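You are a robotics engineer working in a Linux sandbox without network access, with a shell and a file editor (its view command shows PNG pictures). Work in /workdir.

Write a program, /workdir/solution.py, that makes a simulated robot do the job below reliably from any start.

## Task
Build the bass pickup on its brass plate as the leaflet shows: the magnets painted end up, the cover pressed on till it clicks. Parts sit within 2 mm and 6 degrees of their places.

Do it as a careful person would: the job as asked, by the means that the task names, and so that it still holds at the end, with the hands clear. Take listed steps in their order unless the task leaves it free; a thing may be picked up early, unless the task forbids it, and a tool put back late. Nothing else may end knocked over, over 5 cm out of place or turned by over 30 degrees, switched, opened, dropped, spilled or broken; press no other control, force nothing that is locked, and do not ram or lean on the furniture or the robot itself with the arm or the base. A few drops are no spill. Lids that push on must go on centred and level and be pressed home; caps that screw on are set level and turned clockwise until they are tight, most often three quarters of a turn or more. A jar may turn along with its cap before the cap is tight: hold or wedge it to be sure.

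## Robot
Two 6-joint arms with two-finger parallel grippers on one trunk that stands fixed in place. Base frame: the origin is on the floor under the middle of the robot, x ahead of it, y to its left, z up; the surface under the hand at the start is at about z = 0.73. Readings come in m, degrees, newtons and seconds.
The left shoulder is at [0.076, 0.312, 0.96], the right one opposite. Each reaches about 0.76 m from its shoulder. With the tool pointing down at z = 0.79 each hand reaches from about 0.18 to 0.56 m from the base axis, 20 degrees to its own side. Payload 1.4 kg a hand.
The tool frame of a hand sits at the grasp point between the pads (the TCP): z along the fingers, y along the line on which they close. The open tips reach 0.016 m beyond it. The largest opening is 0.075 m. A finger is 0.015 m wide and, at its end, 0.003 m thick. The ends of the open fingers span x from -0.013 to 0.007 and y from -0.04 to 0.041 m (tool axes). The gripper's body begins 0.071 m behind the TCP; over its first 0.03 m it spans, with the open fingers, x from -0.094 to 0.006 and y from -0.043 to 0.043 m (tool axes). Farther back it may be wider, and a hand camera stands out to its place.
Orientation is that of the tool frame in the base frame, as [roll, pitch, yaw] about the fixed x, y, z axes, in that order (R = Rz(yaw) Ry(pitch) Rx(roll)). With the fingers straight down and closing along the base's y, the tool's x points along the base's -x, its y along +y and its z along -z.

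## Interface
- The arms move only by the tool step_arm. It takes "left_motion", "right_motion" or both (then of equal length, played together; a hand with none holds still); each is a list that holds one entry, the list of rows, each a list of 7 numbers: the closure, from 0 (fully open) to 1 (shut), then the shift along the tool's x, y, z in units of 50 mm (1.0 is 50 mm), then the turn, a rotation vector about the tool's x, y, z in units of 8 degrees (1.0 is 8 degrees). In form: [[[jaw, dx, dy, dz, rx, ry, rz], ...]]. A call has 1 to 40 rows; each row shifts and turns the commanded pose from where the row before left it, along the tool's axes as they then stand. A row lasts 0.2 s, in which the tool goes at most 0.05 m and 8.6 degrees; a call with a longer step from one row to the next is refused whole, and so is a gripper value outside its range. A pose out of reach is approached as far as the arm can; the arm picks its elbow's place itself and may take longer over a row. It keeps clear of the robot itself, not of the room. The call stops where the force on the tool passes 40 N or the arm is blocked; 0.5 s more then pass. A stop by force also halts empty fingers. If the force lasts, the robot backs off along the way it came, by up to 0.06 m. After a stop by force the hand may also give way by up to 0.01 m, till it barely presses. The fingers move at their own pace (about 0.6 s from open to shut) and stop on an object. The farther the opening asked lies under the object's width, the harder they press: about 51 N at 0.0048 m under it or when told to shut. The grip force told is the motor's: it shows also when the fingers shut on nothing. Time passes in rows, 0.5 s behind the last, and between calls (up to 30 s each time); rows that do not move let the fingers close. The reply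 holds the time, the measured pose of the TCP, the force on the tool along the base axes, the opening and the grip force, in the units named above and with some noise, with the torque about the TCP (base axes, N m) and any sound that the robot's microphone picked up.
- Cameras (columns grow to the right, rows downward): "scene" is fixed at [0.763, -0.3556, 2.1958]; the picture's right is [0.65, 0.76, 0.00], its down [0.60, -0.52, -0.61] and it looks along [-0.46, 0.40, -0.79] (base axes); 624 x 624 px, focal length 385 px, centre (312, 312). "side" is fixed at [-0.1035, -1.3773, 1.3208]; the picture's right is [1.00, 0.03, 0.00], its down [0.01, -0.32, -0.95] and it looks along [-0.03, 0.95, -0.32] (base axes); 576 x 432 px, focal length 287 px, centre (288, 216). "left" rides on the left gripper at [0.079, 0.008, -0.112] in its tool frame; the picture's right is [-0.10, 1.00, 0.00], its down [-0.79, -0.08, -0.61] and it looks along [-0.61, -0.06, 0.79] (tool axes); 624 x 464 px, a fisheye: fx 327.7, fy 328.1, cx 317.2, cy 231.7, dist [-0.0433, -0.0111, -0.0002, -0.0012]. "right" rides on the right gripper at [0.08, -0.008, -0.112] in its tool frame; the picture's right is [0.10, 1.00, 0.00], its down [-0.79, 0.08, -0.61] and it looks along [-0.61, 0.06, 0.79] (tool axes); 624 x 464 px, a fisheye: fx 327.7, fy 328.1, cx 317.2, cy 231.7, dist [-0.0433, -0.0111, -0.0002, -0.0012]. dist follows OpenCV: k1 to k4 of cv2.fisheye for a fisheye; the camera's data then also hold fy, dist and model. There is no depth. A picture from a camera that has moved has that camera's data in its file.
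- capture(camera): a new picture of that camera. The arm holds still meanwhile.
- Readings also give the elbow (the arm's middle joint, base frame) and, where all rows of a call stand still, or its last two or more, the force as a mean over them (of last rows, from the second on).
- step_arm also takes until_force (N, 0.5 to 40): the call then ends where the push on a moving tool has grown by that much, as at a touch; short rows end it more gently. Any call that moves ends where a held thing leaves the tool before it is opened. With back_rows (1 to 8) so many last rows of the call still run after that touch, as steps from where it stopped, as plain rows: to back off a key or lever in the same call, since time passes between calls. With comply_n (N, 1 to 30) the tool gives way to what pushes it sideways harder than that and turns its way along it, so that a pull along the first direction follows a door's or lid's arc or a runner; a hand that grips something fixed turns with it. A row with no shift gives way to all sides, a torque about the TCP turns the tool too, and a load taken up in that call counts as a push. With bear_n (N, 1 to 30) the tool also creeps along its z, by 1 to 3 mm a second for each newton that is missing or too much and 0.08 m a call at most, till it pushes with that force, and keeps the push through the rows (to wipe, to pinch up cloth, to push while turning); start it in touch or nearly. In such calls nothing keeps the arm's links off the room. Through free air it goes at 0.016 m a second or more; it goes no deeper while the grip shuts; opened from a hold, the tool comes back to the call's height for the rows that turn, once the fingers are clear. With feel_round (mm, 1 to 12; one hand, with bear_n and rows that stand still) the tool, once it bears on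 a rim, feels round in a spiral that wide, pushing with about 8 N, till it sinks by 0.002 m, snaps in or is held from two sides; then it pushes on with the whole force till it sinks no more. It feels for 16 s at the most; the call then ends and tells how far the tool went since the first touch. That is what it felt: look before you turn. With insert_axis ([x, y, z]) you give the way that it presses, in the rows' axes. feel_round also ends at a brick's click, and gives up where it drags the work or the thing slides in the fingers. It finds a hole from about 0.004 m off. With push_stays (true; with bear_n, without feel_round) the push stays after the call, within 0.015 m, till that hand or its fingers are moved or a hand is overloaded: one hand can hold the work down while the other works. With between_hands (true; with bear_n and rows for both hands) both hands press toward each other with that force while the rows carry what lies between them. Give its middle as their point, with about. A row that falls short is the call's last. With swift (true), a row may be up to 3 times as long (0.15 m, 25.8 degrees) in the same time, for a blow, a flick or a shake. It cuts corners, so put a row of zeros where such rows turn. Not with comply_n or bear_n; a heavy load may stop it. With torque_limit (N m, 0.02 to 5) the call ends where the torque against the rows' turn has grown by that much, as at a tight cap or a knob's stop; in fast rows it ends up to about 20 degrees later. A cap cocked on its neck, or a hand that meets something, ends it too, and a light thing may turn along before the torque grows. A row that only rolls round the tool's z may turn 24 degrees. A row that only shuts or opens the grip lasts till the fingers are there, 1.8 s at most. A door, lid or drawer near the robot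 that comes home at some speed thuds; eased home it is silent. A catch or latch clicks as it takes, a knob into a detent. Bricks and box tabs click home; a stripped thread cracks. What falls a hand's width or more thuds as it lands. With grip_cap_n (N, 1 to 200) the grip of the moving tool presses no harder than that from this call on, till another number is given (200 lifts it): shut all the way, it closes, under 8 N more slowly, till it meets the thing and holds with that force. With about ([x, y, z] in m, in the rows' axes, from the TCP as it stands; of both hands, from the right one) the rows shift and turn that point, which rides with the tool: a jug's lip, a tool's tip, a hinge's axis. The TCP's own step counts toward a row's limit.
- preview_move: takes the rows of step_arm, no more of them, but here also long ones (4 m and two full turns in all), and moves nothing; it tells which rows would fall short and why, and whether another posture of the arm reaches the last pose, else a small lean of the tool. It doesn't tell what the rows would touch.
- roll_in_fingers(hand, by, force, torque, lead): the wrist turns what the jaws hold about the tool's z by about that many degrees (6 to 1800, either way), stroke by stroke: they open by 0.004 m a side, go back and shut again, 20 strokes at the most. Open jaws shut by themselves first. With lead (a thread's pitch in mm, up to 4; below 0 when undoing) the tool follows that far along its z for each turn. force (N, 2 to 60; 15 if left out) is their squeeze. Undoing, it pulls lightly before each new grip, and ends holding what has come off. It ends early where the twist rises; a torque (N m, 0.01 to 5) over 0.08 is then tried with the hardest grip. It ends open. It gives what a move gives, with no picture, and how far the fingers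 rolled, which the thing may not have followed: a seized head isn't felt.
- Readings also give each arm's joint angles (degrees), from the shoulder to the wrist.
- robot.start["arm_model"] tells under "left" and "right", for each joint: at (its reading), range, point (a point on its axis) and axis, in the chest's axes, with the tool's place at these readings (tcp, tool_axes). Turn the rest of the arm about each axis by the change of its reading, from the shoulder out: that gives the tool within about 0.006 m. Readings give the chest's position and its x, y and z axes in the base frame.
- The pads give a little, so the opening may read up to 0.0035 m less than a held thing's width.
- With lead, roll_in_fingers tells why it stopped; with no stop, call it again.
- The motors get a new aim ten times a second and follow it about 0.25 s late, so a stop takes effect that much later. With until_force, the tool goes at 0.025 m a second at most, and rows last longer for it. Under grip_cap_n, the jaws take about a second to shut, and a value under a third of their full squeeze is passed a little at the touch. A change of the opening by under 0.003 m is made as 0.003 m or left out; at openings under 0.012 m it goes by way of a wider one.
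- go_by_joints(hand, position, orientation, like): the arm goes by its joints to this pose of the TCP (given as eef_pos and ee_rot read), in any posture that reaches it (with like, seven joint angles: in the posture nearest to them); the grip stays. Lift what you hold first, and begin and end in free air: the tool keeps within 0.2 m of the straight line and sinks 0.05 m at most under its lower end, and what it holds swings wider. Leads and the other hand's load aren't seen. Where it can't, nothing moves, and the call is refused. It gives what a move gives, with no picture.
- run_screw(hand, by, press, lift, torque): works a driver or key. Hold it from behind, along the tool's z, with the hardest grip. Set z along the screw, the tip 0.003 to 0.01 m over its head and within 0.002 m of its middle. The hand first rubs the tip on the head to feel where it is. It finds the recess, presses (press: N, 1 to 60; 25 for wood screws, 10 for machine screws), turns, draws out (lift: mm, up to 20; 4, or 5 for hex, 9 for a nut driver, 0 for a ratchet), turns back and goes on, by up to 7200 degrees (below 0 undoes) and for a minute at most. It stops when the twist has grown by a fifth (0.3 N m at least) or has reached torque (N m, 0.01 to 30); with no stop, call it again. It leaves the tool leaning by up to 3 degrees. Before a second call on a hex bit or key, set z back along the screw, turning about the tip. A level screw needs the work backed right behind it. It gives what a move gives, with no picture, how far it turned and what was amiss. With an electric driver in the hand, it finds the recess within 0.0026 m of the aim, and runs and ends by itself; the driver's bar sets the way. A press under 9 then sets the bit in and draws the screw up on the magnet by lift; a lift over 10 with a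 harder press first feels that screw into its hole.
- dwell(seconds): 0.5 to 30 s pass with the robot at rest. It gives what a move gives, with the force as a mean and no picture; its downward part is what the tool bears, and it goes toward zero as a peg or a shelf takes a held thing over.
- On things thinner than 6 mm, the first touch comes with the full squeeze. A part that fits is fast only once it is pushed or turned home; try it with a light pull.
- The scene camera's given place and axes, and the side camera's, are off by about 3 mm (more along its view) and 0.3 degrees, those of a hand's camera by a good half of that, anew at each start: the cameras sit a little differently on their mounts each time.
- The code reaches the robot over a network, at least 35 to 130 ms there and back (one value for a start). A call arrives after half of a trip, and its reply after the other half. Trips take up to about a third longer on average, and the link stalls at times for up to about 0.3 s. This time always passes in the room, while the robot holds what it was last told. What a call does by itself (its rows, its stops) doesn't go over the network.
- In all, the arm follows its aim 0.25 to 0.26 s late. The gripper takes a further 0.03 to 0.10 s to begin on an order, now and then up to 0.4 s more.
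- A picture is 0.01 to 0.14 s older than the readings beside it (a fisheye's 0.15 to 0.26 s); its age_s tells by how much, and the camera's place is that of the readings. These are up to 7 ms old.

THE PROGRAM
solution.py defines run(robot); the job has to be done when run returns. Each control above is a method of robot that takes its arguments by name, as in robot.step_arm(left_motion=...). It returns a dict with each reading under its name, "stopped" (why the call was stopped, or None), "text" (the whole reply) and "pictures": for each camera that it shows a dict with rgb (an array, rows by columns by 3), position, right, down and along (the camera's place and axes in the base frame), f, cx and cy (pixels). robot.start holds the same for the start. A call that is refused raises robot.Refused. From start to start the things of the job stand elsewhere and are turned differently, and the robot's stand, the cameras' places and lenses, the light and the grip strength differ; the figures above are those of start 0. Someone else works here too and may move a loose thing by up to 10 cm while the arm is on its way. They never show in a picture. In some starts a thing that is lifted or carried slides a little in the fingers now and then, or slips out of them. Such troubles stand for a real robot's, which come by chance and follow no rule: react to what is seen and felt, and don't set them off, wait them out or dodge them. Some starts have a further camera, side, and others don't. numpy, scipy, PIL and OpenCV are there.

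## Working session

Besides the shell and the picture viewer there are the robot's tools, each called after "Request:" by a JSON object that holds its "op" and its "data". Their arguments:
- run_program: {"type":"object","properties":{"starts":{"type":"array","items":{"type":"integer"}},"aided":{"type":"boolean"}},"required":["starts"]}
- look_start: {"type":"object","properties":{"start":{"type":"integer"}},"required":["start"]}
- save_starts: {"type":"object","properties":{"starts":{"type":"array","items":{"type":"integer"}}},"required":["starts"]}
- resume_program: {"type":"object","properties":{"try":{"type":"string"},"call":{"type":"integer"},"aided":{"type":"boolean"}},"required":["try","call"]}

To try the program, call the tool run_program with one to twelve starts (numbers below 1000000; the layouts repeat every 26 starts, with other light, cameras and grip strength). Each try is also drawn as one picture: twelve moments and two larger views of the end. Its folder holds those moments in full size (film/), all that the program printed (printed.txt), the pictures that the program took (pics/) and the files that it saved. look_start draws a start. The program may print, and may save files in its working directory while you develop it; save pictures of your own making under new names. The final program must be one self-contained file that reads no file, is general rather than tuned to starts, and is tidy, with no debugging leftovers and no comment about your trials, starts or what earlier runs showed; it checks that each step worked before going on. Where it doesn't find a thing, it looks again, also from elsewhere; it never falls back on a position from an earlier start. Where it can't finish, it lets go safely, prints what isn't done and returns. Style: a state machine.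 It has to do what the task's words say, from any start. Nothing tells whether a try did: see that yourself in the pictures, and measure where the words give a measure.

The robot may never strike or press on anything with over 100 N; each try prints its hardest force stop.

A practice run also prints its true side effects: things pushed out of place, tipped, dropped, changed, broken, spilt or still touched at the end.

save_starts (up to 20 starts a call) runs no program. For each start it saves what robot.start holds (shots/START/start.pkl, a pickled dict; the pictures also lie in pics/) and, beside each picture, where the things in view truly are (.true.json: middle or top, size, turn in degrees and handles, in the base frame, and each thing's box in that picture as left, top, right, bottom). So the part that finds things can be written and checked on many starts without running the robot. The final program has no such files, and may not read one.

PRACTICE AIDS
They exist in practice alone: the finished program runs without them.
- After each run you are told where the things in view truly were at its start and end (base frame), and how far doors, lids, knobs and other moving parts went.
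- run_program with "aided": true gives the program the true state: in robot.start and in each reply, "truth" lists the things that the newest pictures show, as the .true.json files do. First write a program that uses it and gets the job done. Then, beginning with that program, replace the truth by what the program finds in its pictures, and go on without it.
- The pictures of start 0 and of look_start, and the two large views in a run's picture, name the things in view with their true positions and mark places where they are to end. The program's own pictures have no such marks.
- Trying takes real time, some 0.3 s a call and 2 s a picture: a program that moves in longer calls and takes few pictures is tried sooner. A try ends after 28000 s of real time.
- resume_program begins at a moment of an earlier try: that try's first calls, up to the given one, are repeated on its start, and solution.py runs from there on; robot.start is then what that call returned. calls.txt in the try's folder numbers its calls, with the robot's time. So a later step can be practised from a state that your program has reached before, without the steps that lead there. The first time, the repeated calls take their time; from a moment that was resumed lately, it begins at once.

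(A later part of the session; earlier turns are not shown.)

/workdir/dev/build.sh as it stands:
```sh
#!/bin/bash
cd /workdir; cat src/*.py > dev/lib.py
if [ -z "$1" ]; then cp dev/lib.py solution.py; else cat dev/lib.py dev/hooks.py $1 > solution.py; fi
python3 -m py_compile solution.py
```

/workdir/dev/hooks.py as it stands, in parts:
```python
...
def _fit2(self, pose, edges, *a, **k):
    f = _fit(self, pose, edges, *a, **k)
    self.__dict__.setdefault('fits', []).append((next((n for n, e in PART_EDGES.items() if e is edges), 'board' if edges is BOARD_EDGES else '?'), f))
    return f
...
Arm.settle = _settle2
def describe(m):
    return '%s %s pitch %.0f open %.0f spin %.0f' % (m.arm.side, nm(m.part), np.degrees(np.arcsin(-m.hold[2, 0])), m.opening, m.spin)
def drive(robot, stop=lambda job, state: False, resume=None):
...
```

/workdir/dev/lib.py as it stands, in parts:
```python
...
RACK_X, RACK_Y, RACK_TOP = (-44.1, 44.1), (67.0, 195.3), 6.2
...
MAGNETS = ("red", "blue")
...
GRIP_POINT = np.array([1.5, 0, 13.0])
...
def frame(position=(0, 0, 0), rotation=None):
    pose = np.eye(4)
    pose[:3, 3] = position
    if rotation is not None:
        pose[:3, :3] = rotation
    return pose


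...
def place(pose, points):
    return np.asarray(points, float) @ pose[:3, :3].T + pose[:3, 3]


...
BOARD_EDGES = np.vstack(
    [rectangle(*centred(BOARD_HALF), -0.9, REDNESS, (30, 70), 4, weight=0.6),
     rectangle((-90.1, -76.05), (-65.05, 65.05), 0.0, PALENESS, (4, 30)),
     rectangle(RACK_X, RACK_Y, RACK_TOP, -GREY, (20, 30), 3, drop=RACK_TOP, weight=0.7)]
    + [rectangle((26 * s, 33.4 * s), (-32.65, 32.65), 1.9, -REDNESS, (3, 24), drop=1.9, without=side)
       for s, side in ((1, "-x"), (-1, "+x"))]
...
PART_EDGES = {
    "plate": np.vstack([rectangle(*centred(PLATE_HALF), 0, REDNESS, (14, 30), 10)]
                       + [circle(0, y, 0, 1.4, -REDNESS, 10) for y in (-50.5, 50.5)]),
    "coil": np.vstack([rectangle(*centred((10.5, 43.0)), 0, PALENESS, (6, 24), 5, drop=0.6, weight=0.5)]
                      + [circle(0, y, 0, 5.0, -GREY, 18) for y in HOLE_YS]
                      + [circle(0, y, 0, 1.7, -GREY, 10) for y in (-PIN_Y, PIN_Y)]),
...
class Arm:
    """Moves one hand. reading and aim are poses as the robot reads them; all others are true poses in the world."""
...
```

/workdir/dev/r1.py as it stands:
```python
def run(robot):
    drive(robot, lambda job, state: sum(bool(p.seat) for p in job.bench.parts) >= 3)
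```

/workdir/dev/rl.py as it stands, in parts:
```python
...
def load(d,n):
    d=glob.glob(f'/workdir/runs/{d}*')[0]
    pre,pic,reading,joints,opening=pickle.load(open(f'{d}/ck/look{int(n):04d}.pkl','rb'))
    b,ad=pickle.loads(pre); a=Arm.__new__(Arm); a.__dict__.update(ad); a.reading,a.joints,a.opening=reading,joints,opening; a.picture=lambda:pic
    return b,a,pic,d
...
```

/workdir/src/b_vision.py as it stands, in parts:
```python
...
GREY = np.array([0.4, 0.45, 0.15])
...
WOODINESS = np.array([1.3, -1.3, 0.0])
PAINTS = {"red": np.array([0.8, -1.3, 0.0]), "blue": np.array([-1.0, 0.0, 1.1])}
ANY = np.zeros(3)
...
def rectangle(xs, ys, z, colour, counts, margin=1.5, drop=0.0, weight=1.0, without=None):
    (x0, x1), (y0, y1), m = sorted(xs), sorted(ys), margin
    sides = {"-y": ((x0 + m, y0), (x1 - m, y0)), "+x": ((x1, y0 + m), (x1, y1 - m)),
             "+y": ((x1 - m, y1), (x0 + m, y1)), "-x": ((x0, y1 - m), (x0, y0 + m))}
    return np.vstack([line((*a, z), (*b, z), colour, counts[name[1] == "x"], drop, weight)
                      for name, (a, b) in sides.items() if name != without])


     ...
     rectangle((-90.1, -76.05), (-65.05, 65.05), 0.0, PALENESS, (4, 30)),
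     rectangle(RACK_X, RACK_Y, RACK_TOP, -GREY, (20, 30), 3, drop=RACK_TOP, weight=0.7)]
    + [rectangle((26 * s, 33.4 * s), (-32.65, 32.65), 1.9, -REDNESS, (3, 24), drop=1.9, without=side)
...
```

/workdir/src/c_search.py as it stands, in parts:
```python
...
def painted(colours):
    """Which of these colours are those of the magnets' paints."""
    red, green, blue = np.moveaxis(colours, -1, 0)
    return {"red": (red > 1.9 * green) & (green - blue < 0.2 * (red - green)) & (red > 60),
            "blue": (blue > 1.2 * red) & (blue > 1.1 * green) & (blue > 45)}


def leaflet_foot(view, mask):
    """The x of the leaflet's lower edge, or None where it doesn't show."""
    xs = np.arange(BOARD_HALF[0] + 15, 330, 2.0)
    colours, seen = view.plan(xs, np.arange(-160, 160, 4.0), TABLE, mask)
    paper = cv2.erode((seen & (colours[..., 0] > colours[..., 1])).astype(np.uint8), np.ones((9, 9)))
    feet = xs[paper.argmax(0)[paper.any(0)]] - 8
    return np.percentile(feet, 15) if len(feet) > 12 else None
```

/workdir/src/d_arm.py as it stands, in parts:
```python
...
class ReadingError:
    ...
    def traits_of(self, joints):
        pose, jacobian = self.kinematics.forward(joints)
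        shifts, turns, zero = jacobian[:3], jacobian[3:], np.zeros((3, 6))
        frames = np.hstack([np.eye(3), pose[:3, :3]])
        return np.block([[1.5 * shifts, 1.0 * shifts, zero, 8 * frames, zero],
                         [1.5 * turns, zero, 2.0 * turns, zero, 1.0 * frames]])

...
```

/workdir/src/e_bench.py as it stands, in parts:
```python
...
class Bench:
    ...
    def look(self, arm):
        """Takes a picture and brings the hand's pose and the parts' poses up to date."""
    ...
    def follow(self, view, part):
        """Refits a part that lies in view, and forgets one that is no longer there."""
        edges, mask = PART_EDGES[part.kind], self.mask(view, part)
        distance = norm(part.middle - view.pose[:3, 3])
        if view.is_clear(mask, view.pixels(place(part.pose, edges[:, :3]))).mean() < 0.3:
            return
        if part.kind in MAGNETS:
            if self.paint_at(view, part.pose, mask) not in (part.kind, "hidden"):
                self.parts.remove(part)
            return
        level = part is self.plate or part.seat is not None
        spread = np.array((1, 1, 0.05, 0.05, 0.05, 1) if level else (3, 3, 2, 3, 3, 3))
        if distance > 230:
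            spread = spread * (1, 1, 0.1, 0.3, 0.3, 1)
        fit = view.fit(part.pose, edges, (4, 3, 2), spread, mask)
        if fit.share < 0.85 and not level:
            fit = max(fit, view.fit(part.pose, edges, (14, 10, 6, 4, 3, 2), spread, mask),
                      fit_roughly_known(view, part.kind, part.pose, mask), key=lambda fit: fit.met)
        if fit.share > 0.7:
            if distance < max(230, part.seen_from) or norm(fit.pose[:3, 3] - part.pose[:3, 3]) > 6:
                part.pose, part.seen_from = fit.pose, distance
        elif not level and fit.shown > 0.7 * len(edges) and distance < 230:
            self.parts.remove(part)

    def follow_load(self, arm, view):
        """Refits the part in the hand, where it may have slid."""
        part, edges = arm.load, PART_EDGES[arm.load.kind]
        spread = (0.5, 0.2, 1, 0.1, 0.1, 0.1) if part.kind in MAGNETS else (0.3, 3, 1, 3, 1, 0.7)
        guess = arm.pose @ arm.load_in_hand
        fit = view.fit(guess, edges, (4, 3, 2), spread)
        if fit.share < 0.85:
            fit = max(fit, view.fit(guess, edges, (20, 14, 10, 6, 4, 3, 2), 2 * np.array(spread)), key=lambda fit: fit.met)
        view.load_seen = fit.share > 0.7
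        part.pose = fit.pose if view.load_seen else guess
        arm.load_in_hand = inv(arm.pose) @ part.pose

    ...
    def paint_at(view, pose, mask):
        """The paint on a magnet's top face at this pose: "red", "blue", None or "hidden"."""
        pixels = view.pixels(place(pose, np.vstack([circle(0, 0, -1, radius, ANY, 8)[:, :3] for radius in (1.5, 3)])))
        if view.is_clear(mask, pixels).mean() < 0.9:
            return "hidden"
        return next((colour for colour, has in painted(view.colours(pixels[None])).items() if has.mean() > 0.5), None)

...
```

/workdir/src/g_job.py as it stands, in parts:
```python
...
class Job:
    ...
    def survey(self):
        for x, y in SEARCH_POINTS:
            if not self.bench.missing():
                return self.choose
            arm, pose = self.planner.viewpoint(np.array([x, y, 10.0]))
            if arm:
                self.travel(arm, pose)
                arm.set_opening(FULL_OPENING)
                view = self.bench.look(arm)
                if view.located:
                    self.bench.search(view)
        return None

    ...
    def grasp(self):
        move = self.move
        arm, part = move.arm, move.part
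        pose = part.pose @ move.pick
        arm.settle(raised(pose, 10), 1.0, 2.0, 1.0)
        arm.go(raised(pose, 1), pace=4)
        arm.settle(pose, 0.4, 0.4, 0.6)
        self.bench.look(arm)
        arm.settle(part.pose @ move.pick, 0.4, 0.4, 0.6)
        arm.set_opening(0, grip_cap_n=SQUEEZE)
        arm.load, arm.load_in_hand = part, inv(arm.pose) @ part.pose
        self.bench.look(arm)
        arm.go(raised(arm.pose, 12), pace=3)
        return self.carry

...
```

View /tmp/p.png

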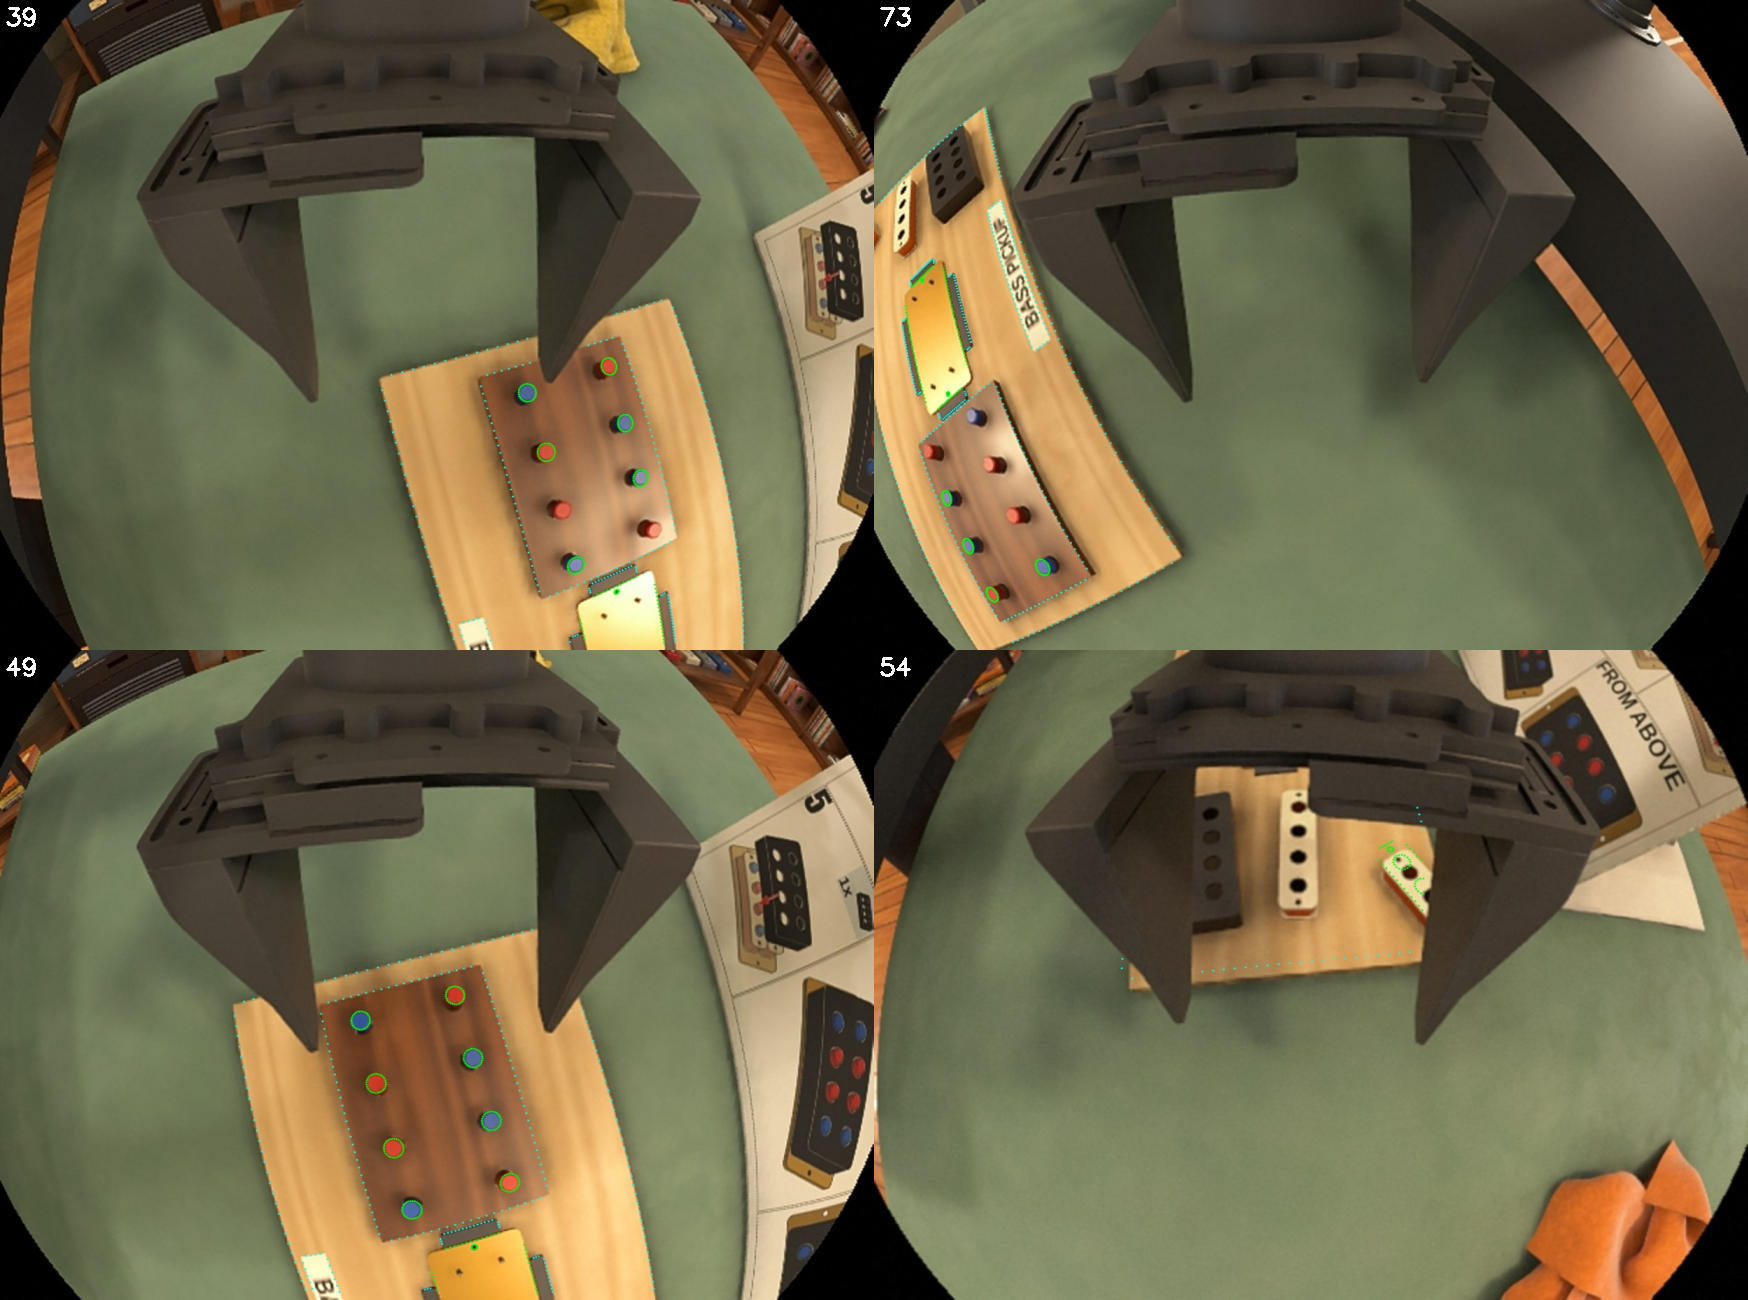

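```bash
cd /workdir && python3 - <<'E'
s=open('src/b_vision.py').read()
s=s.replace('rectangle(RACK_X, RACK_Y, RACK_TOP, -GREY,','rectangle(RACK_X, RACK_Y, RACK_TOP, WALNUT,')
s=s.replace('PAINTS = {','WALNUT = np.array([0.0, -1.2, 0.9])\nPAINTS = {')
open('src/b_vision.py','w').write(s)
s=open('src/c_search.py').read()
i=s.index('    return {"red": (red >'); j=s.index('def leaflet_foot')
s=s[:i]+'''    return {"red": (red - green > 45) & (green - blue < 0.22 * (red - green)) & (red > 1.3 * green),
            "blue": (blue - red > 8) & (blue - green > 8)}


'''+s[j:]
open('src/c_search.py','w').write(s)
s=open('src/e_bench.py').read()
s=s.replace('''        if part.kind in MAGNETS:
            if self.paint_at(view, part.pose, mask) not in (part.kind, "hidden"):
                self.parts.remove(part)
            return
''','''        if part.kind in MAGNETS:
            return
''')
open('src/e_bench.py','w').write(s)
s=open('src/d_arm.py').read()
s=s.replace('''        return np.block([[1.5 * shifts, 1.0 * shifts, zero, 8 * frames, zero],
                         [1.5 * turns, zero, 2.0 * turns, zero, 1.0 * frames]])''','''        return np.block([[1.5 * shifts, 1.0 * shifts, zero, frames * (20, 20, 8, 6, 6, 6), zero],
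                         [1.5 * turns, zero, 2.0 * turns, zero, frames * (0.5, 0.5, 4, 1, 1, 1)]])''')
open('src/d_arm.py','w').write(s)
E
python3 dev/rl.py 008 39 49 73 68 | cut -c1-150; dev/build.sh dev/r1.py;  python3 dev/rl.py 008 39 49 73 68| cut -c1-150
```

```text
39 l True [10.3   7.04  4.72  0.01  0.42  0.14] board:22/247,..63..,200/238 plate:46/47 ['GONE red(-24.0 115.0 19.5 y-0.0 t0.0)', 'GONE red(24.0 83.0 
49 l True [-3.2  -4.85 -1.14  0.23 -0.23  0.02] board:141/225,..63..,215/234 plate:40/40   0.6s
73 l True [-4.63  6.93 -1.88 -0.07  0.09  0.15] board:167/377,374/399,372/396 plate:104/108 ['GONE blue(-24.0 83.0 17.5 y-0.0 t0.0)', 'GONE red(-24.0 
68 r True [ 2.79  1.16 -0.51 -0.    0.04 -0.1 ] board:329/330,334/335 plate:70/70   0.0s
39 l True [ 4.5  -0.52  4.31 -0.19  0.42  1.03] board:67/241,..63..,200/238 plate:46/47   0.6s
49 l True [ -8.62 -17.18  -0.77   0.03  -0.2    1.17] board:16/212,..13..,223/234 plate:40/40   0.1s
73 l True [-12.85 -15.07  -1.09  -0.14   0.14   1.08] board:58/378,..63..,372/396 plate:104/108   0.6s
68 r False [0. 0. 0. 0. 0. 0.] board:47/295,..63..,213/305   0.6s
```

Request:
{"op": "run_program", "data": {"starts": [9], "aided": true}}

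```text
start 9: the program ran to its end; ended at 296 s after 290 calls; force stops 0; side effects: none; picture: runs/009_start9/film.png
truly, at the start (base frame, m): wound coil middle [0.586, -0.285, 0.746], turned -61.0 degrees; wound coil middle [0.51, -0.235, 0.746], turned -95.0 degrees; blue pole magnet middle [0.524, 0.047, 0.748], turned -90.0 degrees; red pole magnet middle [0.524, 0.079, 0.749], turned -90.0 degrees; red pole magnet middle [0.476, 0.015, 0.749], turned -90.0 degrees; blue pole magnet middle [0.476, 0.079, 0.748], turned -90.0 degrees; red pole magnet middle [0.524, -0.017, 0.749], turned -90.0 degrees; red pole magnet middle [0.476, 0.047, 0.749], turned -90.0 degrees; blue pole magnet middle [0.476, -0.017, 0.748], turned -90.0 degrees; black pickup cover middle [0.448, -0.235, 0.747], turned -87.0 degrees; brass pickup plate middle [0.5, -0.1, 0.743], turned -90.0 degrees; pickup kit board middle [0.5, -0.1, 0.738], turned -90.0 degrees; yellow band t-shirt middle [0.605, 0.364, 0.765], its own corners (two of the hem, then the upper outer ends) [[0.6, 0.283, 0.732], [0.582, 0.359, 0.731], [0.703, 0.38, 0.731], [0.532, 0.303, 0.733]], the middle of its top edge [0.658, 0.456, 0.732], 17% lying open
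truly, at the end (base frame, m): wound coil middle [0.489, -0.1, 0.749], turned 90.0 degrees; wound coil middle [0.511, -0.099, 0.749], turned -90.0 degrees; blue pole magnet middle [0.524, 0.047, 0.748], turned -90.0 degrees; red pole magnet middle [0.524, 0.079, 0.749], turned -90.0 degrees; red pole magnet middle [0.51, -0.109, 0.752], turned 52.0 degrees; blue pole magnet middle [0.476, 0.079, 0.748], turned -90.0 degrees; blue pole magnet middle [0.524, 0.015, 0.748], turned -90.0 degrees; red pole magnet middle [0.524, -0.017, 0.749], turned -90.0 degrees; red pole magnet middle [0.476, 0.047, 0.749], turned -90.0 degrees; blue pole magnet middle [0.476, -0.017, 0.748], turned -90.0 degrees; black pickup cover middle [0.448, -0.235, 0.747], turned -87.0 degrees; brass pickup plate middle [0.5, -0.099, 0.743], turned -90.0 degrees; pickup kit board middle [0.5, -0.1, 0.738], turned -90.0 degrees; pickup leaflet middle [0.783, -0.081, 0.863], turned -98.0 degrees; yellow band t-shirt middle [0.605, 0.364, 0.765], its own corners (two of the hem, then the upper outer ends) [[0.6, 0.283, 0.732], [0.582, 0.359, 0.731], [0.703, 0.38, 0.731], [0.532, 0.303, 0.733]], the middle of its top edge [0.658, 0.456, 0.732], 17% lying open; care case middle [0.795, -0.21, 0.546], turned -90.0 degrees
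```

```bash
cd /workdir && cut -c1-250 runs/009_start9/log.txt | head -90
```

```text
STATE 0 t0 find_kit 
STATE 13 t20 survey 
STATE 13 t20 choose 
  parts plate(0.0 0.0 2.6 y-0.0 t0.0) cover(-51.7 -135.2 15.4 y2.9 t0.3) coil(9.9 -135.1 14.0 y-4.7 t1.9) coil(86.0 -185.2 14.0 y29.7 t2.5) leaflet 168.5 magnets 8
STATE 13 t20 approach right coil(9.9 -135.1 14.0 y-4.7 t1.9) pitch -24 open 35 spin 0
 look 18 r ok corr [-0.42 13.99  0.5  -0.24 -0.73 -0.15] op 35.1 board:126/163,..14..,181/181 cover:139/160 coil:151/152,56/56 plate:57/60  
  settle 1 True [-0.06 -0.94  0.51  0.07 -0.11  0.02] aim-read [-0.7 -1.3 -0.9] F [-1.2 -0.4 -0.3]
 look 22 r ok corr [0.22 1.77 0.54 0.11 0.05 0.18] op 35.1 board:128/128,129/129 cover:138/170,..8..,140/170 coil:139/152,109/110 plate:34/36  
STATE 22 t35 grasp 
  settle 2 True [-0.16  0.07 -1.45  0.26 -0.01 -0.23] aim-read [-1.4  0.1 -2.5] F [ 1.2 -0.2 -0.8]
  settle 14 False [-1.17 -0.16 -1.19 -0.01  0.28 -0.08] aim-read [-1.4  0.3 -0.3] F [ 1.6 -0.4 -0.4]
 look 41 r ok corr [ 0.41 -1.37 -0.49 -0.04  0.05 -0.15] op 35.1 board:108/108,107/107 cover:146/178,..8..,147/178 coil:145/152,131/131  
  settle 4 True [-0.07 -0.22  0.34  0.15  0.02  0.  ] aim-read [-1.1  1.1  2.6] F [ 1.4 -0.5 -0.6]
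 look 48 r ok corr [ 0.08 -0.51 -0.45 -0.05  0.15 -0.06] op 21.0 board:106/106,103/106 coil:118/124,152/152 cover:158/189,..8..,158/189 load coil(9.3 -134.7 14.2 y-5.4 t0.9) [ 4.47 -0.01  7.92] 
STATE 49 t59 carry 
 look 52 r ok corr [-0.45  0.17 -0.39 -0.02 -0.05 -0.07] op 21.0 board:131/131,131/131 coil:104/124,103/124,152/152 cover:150/191,..8..,151/191 plate:38/39 load coil(7.0 -134.2 47.1 y-5.4 t0.8) [ 4.49 -0.04  7.86] 
 look 55 r ok corr [ 5.26 -4.89 -2.73 -0.17  0.25  0.14] op 21.0 board:30/249,..7..,229/229 coil:109/124 plate:49/54 load coil(17.8 -5.2 44.1 y-0.1 t0.6) [ 4.46 -0.04  7.94] 
STATE 55 t64 insert 
  settle 1 True [ 0.28  0.16 -0.8   0.15  0.2  -0.04] aim-read [-1.1  1.3  1.1] F [-1.3 -1.8 -0.3]
 look 59 r ok corr [ 0.62 -0.42 -0.32 -0.02 -0.1  -0.05] op 21.0 board:249/249,249/249 coil:120/124 plate:46/51 load coil(11.7 -0.7 25.6 y0.0 t0.4) [ 4.51 -0.04  7.85] 
  settle 6 True [0.02 0.   0.18 0.1  0.03 0.08] aim-read [0.6 1.  3.5] F [-3.   0.2  0.5]
 look 67 r ok corr [-0.05  0.44 -0.17  0.02 -0.02  0.04] op 21.0 board:248/248,248/248 coil:121/124 plate:54/57 load coil(11.2 0.4 22.8 y-0.1 t0.2) [ 4.5  -0.04  7.87] 
  settle 14 False [-0.22  1.15  0.25  0.1  -0.08  0.1 ] aim-read [0.8 1.7 2.5] F [-2.3  0.1 -0.2]
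  settle 3 False [ 0.08 -0.36 -1.31  0.11  0.02  0.04] aim-read [0.7 1.1 0.5] F [ 0.1  0.  -0.9]
  settle 1 True [ 0.29  0.41 -0.52  0.11 -0.17  0.06] aim-read [0.9 1.6 1.1] F [-2.1 -0.2 -0.3]
  settle 3 False [ 0.08  0.15  0.71 -0.23 -0.1  -0.17] aim-read [0.6 1.9 2.2] F [-1.2  0.3 -0.6]
  settle 3 False [-0.34 -0.36  0.08  0.01  0.28  0.08] aim-read [0.  1.1 1.9] F [ 0.7 -0.2  0.3]
  settle 0 True [-0.34 -0.36 -0.12  0.01  0.28  0.08] aim-read [0.  1.1 1.9] F [ 0.7 -0.2  0.3]
 look 93 r ok corr [-0.06 -0.16  0.28  0.07 -0.02  0.01] op 21.0 board:247/248,247/248 coil:121/124 plate:53/56 load coil(11.4 0.2 17.1 y0.0 t0.4) [ 4.53 -0.05  7.8 ] 
 look 97 r ok corr [ 0.11 -0.14 -0.03 -0.07  0.05  0.04] op 27.1 board:253/253,253/253 coil:136/152 plate:65/70  
STATE 97 t99 choose 
  parts plate(0.1 0.4 2.6 y0.1 t0.0) cover(-51.8 -135.1 16.4 y3.0 t0.5) coil(11.6 0.2 16.7 y0.0 t0.1)* coil(86.3 -185.0 13.7 y29.6 t0.1) leaflet 168.5 magnets 8
STATE 97 t99 approach right coil(86.3 -185.0 13.7 y29.6 t0.1) pitch -24 open 35 spin -180
 look 103 r ok corr [ 0.12  3.28  0.16  0.13  0.05 -0.  ] op 35.1 board:40/40,41/41 coil:152/152  
  settle 1 True [ 0.41  0.06 -1.42  0.06 -0.03 -0.02] aim-read [-0.5  0.1 -4.1] F [3.6 1.2 0.4]
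 look 107 r ok corr [ 0.57  1.38 -0.34  0.03 -0.04  0.11] op 35.1 board:35/35,35/35 coil:151/152  
STATE 107 t117 grasp 
  settle 3 True [-0.62 -0.16  0.68  0.12  0.05 -0.01] aim-read [-1.4 -0.8 -1.6] F [0.  0.3 0.1]
  settle 4 True [-0.01 -0.12 -0.28 -0.    0.09  0.06] aim-read [-1.6 -0.1 -3.3] F [-0.5  0.3 -0.1]
 look 117 r ok corr [ 0.32  0.91 -0.12  0.04  0.01  0.19] op 35.1 board:35/35,35/35 coil:152/152  
  settle 14 False [ 0.99  0.3   1.52  0.12 -0.18 -0.25] aim-read [0.8 1.3 1.9] F [ 0.   0.  -1.1]
 look 134 r ok corr [-0.03 -0.57 -0.02  0.02 -0.   -0.09] op 21.0 board:33/33,33/33 coil:117/125 load coil(84.6 -185.8 12.9 y30.0 t0.4) [ 0.72  0.01 13.72] 
STATE 135 t141 carry 
 look 138 r ok corr [-0.37  0.32  0.08  0.04 -0.09 -0.05] op 21.0 board:34/35,35/37 coil:105/125,104/125 load coil(83.1 -186.2 45.0 y30.0 t1.2) [ 0.75  0.02 13.71] 
 look 142 r ok corr [-0.95  1.98 -0.24 -0.17  0.11  0.29] op 20.8 board:254/257,253/257 coil:104/125,104/125,74/74 load coil(-12.1 1.9 45.6 y-179.5 t0.2) [ 0.94 -0.   16.07] 
STATE 142 t155 insert 
  settle 3 True [-0.07 -0.27  0.14  0.07  0.03  0.17] aim-read [ 1.4  0.1 -0.1] F [0.  0.6 0.6]
 look 148 r ok corr [-0.16  0.46 -0.03 -0.06 -0.    0.12] op 20.8 board:264/265,264/265 coil:121/125,76/77 plate:43/47 load coil(-11.2 1.1 24.5 y179.9 t0.8) [ 0.84  0.02 16.42] 
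  settle 9 True [-0.01  0.18  0.27 -0.04 -0.07  0.03] aim-read [2.2 1.1 5.7] F [ 0.  -0.3 -0.6]
 look 159 r ok corr [ 0.25 -0.68 -0.43  0.01 -0.05 -0.17] op 20.8 board:265/265,265/265 coil:122/125,78/78 plate:44/46 load coil(-11.1 -0.5 22.4 y179.8 t0.2) [ 0.83  0.03 16.5 ] 
  settle 14 False [ 0.42 -0.18  0.09 -0.05 -0.18 -0.04] aim-read [0.6 0.9 2.2] F [-0.6  0.7 -1. ]
  settle 3 False [-0.63 -1.57 -0.36 -0.14  0.19  0.05] aim-read [-0.7 -0.4  1.2] F [ 1.  -0.8  1.3]
  settle 3 False [ 0.81 -0.05 -0.34 -0.14 -0.08  0.21] aim-read [-0.2 -1.   0.2] F [-0.3  0.4 -0.2]
 look 181 r ok corr [ 0.38 -0.36  0.49  0.06 -0.04 -0.1 ] op 20.8 board:263/264,263/264 coil:122/125,90/90 plate:42/46 load coil(-11.8 0.1 21.9 y179.4 t0.4) [ 0.82  0.03 16.47] 
 look 185 r ok corr [-0.34  0.53 -0.44 -0.01  0.03  0.06] op 26.7 board:255/255,255/255 coil:89/89,152/152 plate:56/69  
STATE 185 t191 choose 
  parts plate(0.1 0.4 2.6 y-0.2 t0.0) cover(-51.8 -135.1 16.4 y3.0 t0.5) coil(11.7 0.1 16.7 y-0.2 t0.1)* coil(-11.1 0.2 16.8 y0.0 t0.2)* leaflet 168.5 magnets 8
STATE 185 t191 approach right red(-24.0 115.0 19.5 y-0.0 t0.0) pitch -24 open 24 spin 140
 look 190 r ok corr [ 2.72 -3.43 -0.83 -0.21  0.01 -0.12] op 23.7 board:342/352,352/360 cover:177/204 coil:150/152,128/128  
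  settle 1 True [-0.08  1.25 -1.01 -0.03  0.08  0.  ] aim-read [-1.1  0.5 -3.6] F [-1.9 -3.2  1.8]
 look 194 r ok corr [ 1.2   0.3  -0.02 -0.04  0.03  0.06] op 23.7 board:315/324,313/324 cover:68/82,..8..,67/79 coil:137/146,152/152  
STATE 194 t209 grasp 
  settle 2 True [ 0.37  0.02 -0.41  0.09 -0.   -0.13] aim-read [-1.7  1.4 -1.8] F [-0.7 -0.6  0. ]
  settle 7 True [-0.09  0.    0.11 -0.38  0.32  0.05] aim-read [-1.6 -0.3 -1.7] F [ 1.4  2.3 -0.1]
 look 206 r ok corr [-0.73  0.39 -0.89 -0.05  0.02  0.06] op 23.7 board:280/299,279/298 coil:108/112,152/152 plate:32/33  
  settle 14 False [ 0.27 -0.36  0.76 -0.01 -0.18 -0.06] aim-read [-0.1 -1.9 -1.9] F [0.  0.1 0.2]
 look 223 r ok corr [-0.55  1.33  0.62  0.18 -0.07  0.05] op 8.2 board:282/300,278/298 red:0/12,4/11 coil:107/110,152/152 load red(-24.5 116.3 20.1 y0.1 t0.2) [ 3.   -0.53  7.6 ] UNSEEN 
STATE 224 t235 carry 
 look 227 r ok corr [ 0.23 -0.25 -0.67  0.03  0.07 -0.09] op 8.2 board:320/332,321/331 red:0/12,4/11 cover:105/119 coil:141/144,152/152 plate:28/41 load red(-26.4 114.5 49.5 y0.1 t0.7) [ 3.   -0.53  7.6 ] UNSEEN 
 look 231 r ok corr [-1.7   1.11 -1.37 -0.13  0.08  0.33] op 8.2 board:266/267,266/267 red:1/11,4/10 cover:73/83 coil:73/84,147/147 plate:41/56 load red(9.8 -8.3 50.0 y140.5 t0.3) [ 3.   -0.53  7.6 ] UNSEEN 
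STATE 231 t248 insert 
  settle 2 True [-0.47 -0.21 -0.92 -0.07 -0.02  0.14] aim-read [-1.1 -1.9 -0.9] F [ 0.9 -0.3 -0.2]
 look 236 r ok corr [-0.12  0.32  0.27 -0.01 -0.04  0.02] op 8.2 board:263/263,263/263 red:0/11,3/10 cover:60/71,..8..,43/72 coil:80/89,149/149 plate:27/43 load red(12.0 -8.9 40.3 y139.7 t0.1) [ 3.   -0.53  7.6 ] UNSEEN 
  settle 14 False [ 0.67 -0.06 -0.75 -0.13  0.28 -0.05] aim-read [ 0.6 -0.3  0.3] F [-1.  -0.6  0.6]
 look 252 r ok corr [ 0.91 -0.98  0.04  0.02 -0.02 -0.2 ] op 8.2 board:262/262,261/262 red:1/11,4/10 cover:61/69 coil:71/88,150/150 plate:30/53 load red(11.9 -10.3 38.1 y139.7 t0.3) [ 3.   -0.53  7.6 ] UNSEEN 
  settle 14 False [-0.2  -0.49  0.47 -0.2   0.02  0.04] aim-read [-1.2 -0.7 -1.2] F [ 2.1 -0.6 -0.7]
  settle 2 True [0.16 0.41 0.57 0.19 0.1  0.1 ] aim-read [-1.2 -0.  -0.7] F [ 4.8  0.9 -1.6]
  settle 3 False [ 0.26 -0.71 -0.07 -0.12 -0.07 -0.42] aim-read [ 0.1 -0.8 -0.4] F [ 1.5 -0.2 -1.2]
  settle 1 True [ 0.03  0.5  -0.29 -0.01 -0.05 -0.22] aim-read [-0.  -0.  -0.1] F [ 2.6 -0.4 -0.5]
  settle 3 False [-0.17  0.68 -0.27 -0.04  0.14 -0.04] aim-read [0.3 0.6 0.3] F [-4.4 -1.1  0.6]
  settle 3 False [-0.29  0.24 -0.46 -0.06 -0.13  0.25] aim-read [-0.2  0.5 -1.4] F [-0.7 -0.7 -0.2]
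  settle 3 False [ 0.2  -0.93 -0.95 -0.14  0.11 -0.22] aim-read [-0.6 -0.5 -3.8] F [-3.9 -0.8  1.5]
  settle 3 False [-0.64 -0.56 -1.8  -0.34  0.18  0.14] aim-read [-1.9 -1.4 -7.1] F [ 1.1 -0.6  2.6]
 look 286 r ok corr [-0.28 -1.22  0.79  0.07  0.04 -0.03] op 8.2 board:260/260,260/260 red:1/11,3/11 cover:56/63 coil:87/94,148/149 plate:25/36 load red(11.9 -9.9 29.7 y139.7 t0.4) [ 3.   -0.53  7.6 ] UNSEEN 
 look 290 r ok corr [ 0.25  0.58 -0.32 -0.05 -0.05  0.07] op 15.1 board:261/261,261/261 coil:97/99,128/129 plate:40/58  
```

```bash
cd /workdir && cat > dev/z.py <<'E'
"""zoomed crops round the grip"""
import sys,cv2,numpy as np,glob
d=glob.glob(f'/workdir/runs/{sys.argv[1]}*')[0]; half=int(sys.argv[2]); cols=int(sys.argv[3]); ims=[]
for n in sys.argv[4:]:
    im=cv2.imread(f'{d}/ov/{int(n):04d}.jpg'); cy,cx=530,612
    im=cv2.resize(im[max(cy-half,0):cy+half,cx-half:cx+half],(480,480),interpolation=cv2.INTER_CUBIC); cv2.putText(im,n,(5,25),0,.8,(255,255,255),2); ims.append(im)
while len(ims)%cols: ims.append(ims[0]*0)
cv2.imwrite('/tmp/p.png',np.vstack([np.hstack(ims[i:i+cols]) for i in range(0,len(ims),cols)]))
E
python3 dev/z.py 009 160 4 138 142 206 223 227 252 286 290
```

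```text
(no output)
```

View /tmp/p.png

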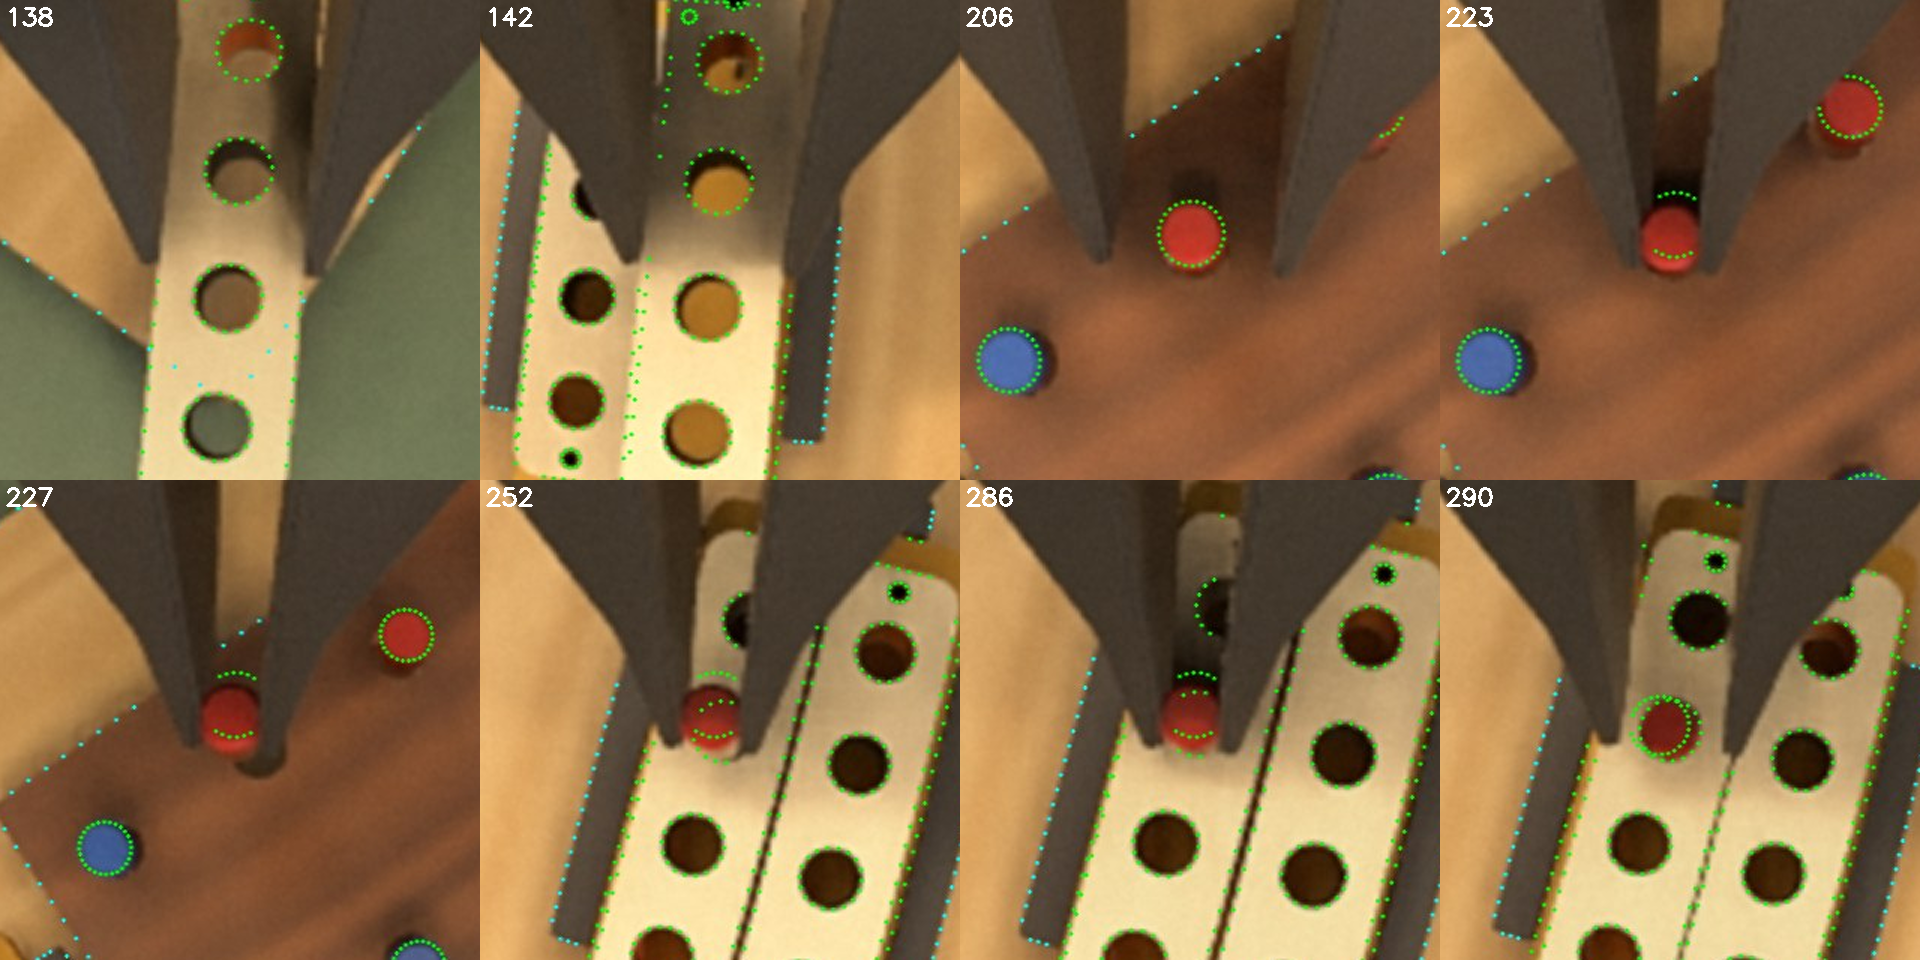

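```bash
cd /workdir && python3 - <<'E'
s=open('src/g_job.py').read()
s=s.replace('''        arm.load, arm.load_in_hand = part, inv(arm.pose) @ part.pose
        self.bench.look(arm)
''','''        view = self.bench.look(arm)
        arm.load, arm.load_in_hand = part, inv(arm.pose) @ part.pose
        self.bench.follow_load(arm, view)
''')
open('src/g_job.py','w').write(s)
s=open('src/e_bench.py').read()
i=s.index('        part, edges = arm.load'); j=s.index('        view.load_seen')
s=s[:i]+'''        part, edges, mask = arm.load, PART_EDGES[arm.load.kind], view.blind
        guess, spread = arm.pose @ arm.load_in_hand, np.array((1.5, 0.3, 2, 1, 3, 1))
        if part.kind in MAGNETS:
            across_pads = place(arm.load_in_hand, edges[:, :3])[:, 1] - arm.load_in_hand[1, 3]
            edges, mask, spread = edges[np.abs(across_pads) < 3.2], 0 * mask, np.array((0.3, 0.1, 2, 0.01, 0.01, 0.01))
        pivot = arm.pose @ frame(GRIP_POINT)
        fit = view.fit(guess, edges, (4, 3, 2), spread, mask, pivot)
        if fit.share < 0.85:
            fit = max(fit, view.fit(guess, edges, (14, 10, 6, 4, 3, 2), 2 * spread, mask, pivot), key=lambda fit: fit.met)
'''+s[j:]
open('src/e_bench.py','w').write(s)
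s=open('dev/hooks.py').read()
s=s.replace("def describe(m):",'''_take = Arm.take_readings
_M = open('moves.pkl', 'wb')
def _take2(self, reply):
    _take(self, reply)
    if hasattr(self, 'aim'): _pk.dump(('move', self.side, self.robot.n, reply['time'], self.aim, self.reading, self.joints, self.force, self.opening), _M); _M.flush()
Arm.take_readings = _take2
_saw = Arm.saw_itself_at
def _saw2(self, pose, doubt):
    _pk.dump(('saw', self.side, self.robot.n, self.robot.t, pose, self.reading, self.joints, self.world, doubt, self.load and self.load.kind), _M); _saw(self, pose, doubt)
Arm.saw_itself_at = _saw2
def describe(m):''')
s=s.replace("'board' if edges is BOARD_EDGES else '?')","'board' if edges is BOARD_EDGES else 'held' if len(edges) < 20 else '?')")
open('dev/hooks.py','w').write(s)
E
cat > dev/r1.py <<'E'
def run(robot):
    drive(robot)
E
dev/build.sh dev/r1.py
```

```text
(no output)
```

Request:
{"op": "run_program", "data": {"starts": [11], "aided": true}}

```text
start 11: the program ran to its end; ended at 284 s after 229 calls; force stops 0; side effects: none; picture: runs/010_start11/film.png
truly, at the start (base frame, m): wound coil middle [0.449, 0.131, 0.744], turned -108.0 degrees; wound coil middle [0.588, -0.166, 0.746], turned 70.0 degrees; blue pole magnet middle [0.526, 0.179, 0.748], turned -90.0 degrees; red pole magnet middle [0.526, 0.147, 0.749], turned -90.0 degrees; black pickup cover middle [0.482, -0.197, 0.747], turned 105.0 degrees; brass pickup plate middle [0.55, 0.0, 0.743], turned -90.0 degrees; pickup kit board middle [0.55, 0.0, 0.738], turned -90.0 degrees
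truly, at the end (base frame, m): wound coil middle [0.533, -0.003, 0.753], turned -90.0 degrees; wound coil middle [0.561, 0.0, 0.749], turned 90.0 degrees; blue pole magnet middle [0.574, 0.147, 0.748], turned -90.0 degrees; red pole magnet middle [0.574, 0.179, 0.749], turned -90.0 degrees; red pole magnet middle [0.526, 0.115, 0.749], turned -90.0 degrees; blue pole magnet middle [0.526, 0.179, 0.748], turned -90.0 degrees; blue pole magnet middle [0.574, 0.115, 0.748], turned -90.0 degrees; red pole magnet middle [0.574, 0.083, 0.749], turned -90.0 degrees; red pole magnet middle [0.526, 0.147, 0.749], turned -90.0 degrees; blue pole magnet middle [0.526, 0.083, 0.748], turned -90.0 degrees; black pickup cover middle [0.482, -0.197, 0.747], turned 105.0 degrees; pickup kit board middle [0.55, 0.0, 0.738], turned -90.0 degrees; brass pickup plate middle [0.55, 0.0, 0.743], turned -90.0 degrees; yellow band t-shirt middle [0.655, 0.464, 0.765], its own corners (two of the hem, then the upper outer ends) [[0.65, 0.383, 0.732], [0.632, 0.459, 0.731], [0.753, 0.48, 0.731], [0.582, 0.403, 0.733]], the middle of its top edge [0.708, 0.556, 0.732], 17% lying open; orange pick tin middle [0.5, -0.46, 0.552], turned -95.0 degrees
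```

```bash
cd /workdir; grep -v "^  settle" runs/010_start11/log.txt | grep -E "load|approach|TEXT|LOST|GONE|parts|Trace|Error" | sed -E 's/board:[^ ]* //; s/(cover|plate|coil):[^ ]* //g' | cut -c1-200
```

```text
  parts plate(0.0 0.0 2.6 y-0.0 t0.0) cover(-68.9 -196.9 17.2 y14.9 t0.2) coil(37.5 -166.4 14.0 y-19.7 t2.3) coil(-103.1 131.7 11.1 y-18.1 t22.4) leaflet 179.9 magnets 8
STATE 13 t20 approach right coil(37.5 -166.4 14.0 y-19.7 t2.3) pitch -24 open 35 spin 0
 look 58 r ok corr [-0.42  0.77 -0.74  0.    0.07  0.06] op 21.1 load coil(34.8 -165.6 48.0 y-20.6 t1.9) [3.35 0.01 6.94] 
 look 61 r ok corr [-2.12 -3.65 -2.77 -0.3   0.3   0.06] op 21.1 load coil(7.8 -4.3 45.3 y-0.2 t0.6) [3.34 0.02 7.  ] 
 look 71 r ok corr [-0.11 -0.41 -0.44 -0.04  0.07  0.06] op 21.1 load coil(10.4 -0.3 23.9 y0.0 t0.2) [3.33 0.01 7.01] 
 look 87 r ok corr [-0.03  0.18 -0.1  -0.02  0.09 -0.06] op 21.1 load coil(11.0 0.9 25.7 y0.3 t0.2) [3.31 0.02 7.03] 
 look 117 r ok corr [-0.03  0.33  0.19  0.07 -0.12 -0.03] op 21.1 load coil(11.2 0.2 17.1 y0.1 t0.5) [3.34 0.01 7.01] 
  parts plate(0.2 0.1 2.6 y0.0 t0.0) cover(-68.2 -197.1 15.9 y15.0 t0.1) coil(11.3 0.4 16.8 y0.0 t0.4)* coil(-103.9 131.1 11.3 y-17.8 t20.3) leaflet 179.9 magnets 8
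STATE 121 t116 approach left coil(-103.9 131.1 11.3 y-17.8 t20.3) pitch -24 open 35 spin 0
 look 158 l ok corr [-0.16  0.84 -0.58  0.    0.08  0.06] op 20.9 load coil(-105.9 131.6 50.8 y-17.7 t17.9) [ 1.18 -0.01 13.97] 
 look 161 l ok corr [ 4.25  6.19 -1.79  0.42 -0.15  0.21] op 20.9 load coil(-7.5 9.2 45.6 y0.4 t1.0) [ 1.19  0.02 14.05] 
 look 170 l ok corr [-0.23 -1.    0.74 -0.14 -0.02 -0.19] op 20.9 load coil(-8.2 -2.2 30.5 y-0.1 t0.7) [ 1.1  -0.02 14.22] 
 look 172 l ok corr [ 0.01  0.01  0.01 -0.01  0.    0.  ] op 20.9 load coil(-8.2 -2.2 30.5 y-0.0 t0.7) [ 1.13 -0.   14.18] 
 look 174 l ok corr [-0.01 -0.02 -0.03 -0.   -0.01  0.  ] op 20.9 load coil(-8.2 -2.3 30.5 y-0.0 t0.7) [ 1.12 -0.02 14.18] 
 look 178 l ok corr [-0.51 -0.38 -0.94  0.12  0.12  0.02] op 24.8  ['GONE coil(-11.0 -0.0 16.6 y-0.1 t0.0)']
  parts plate(0.3 -0.0 2.6 y-0.1 t0.0) cover(-68.2 -197.1 15.9 y15.0 t0.1) coil(11.2 0.3 16.8 y0.0 t0.4)* leaflet 179.9 magnets 8
 look 193 l LOST corr [ 0.19  0.1   0.41 -0.1  -0.09  0.07] op 74.8  
```

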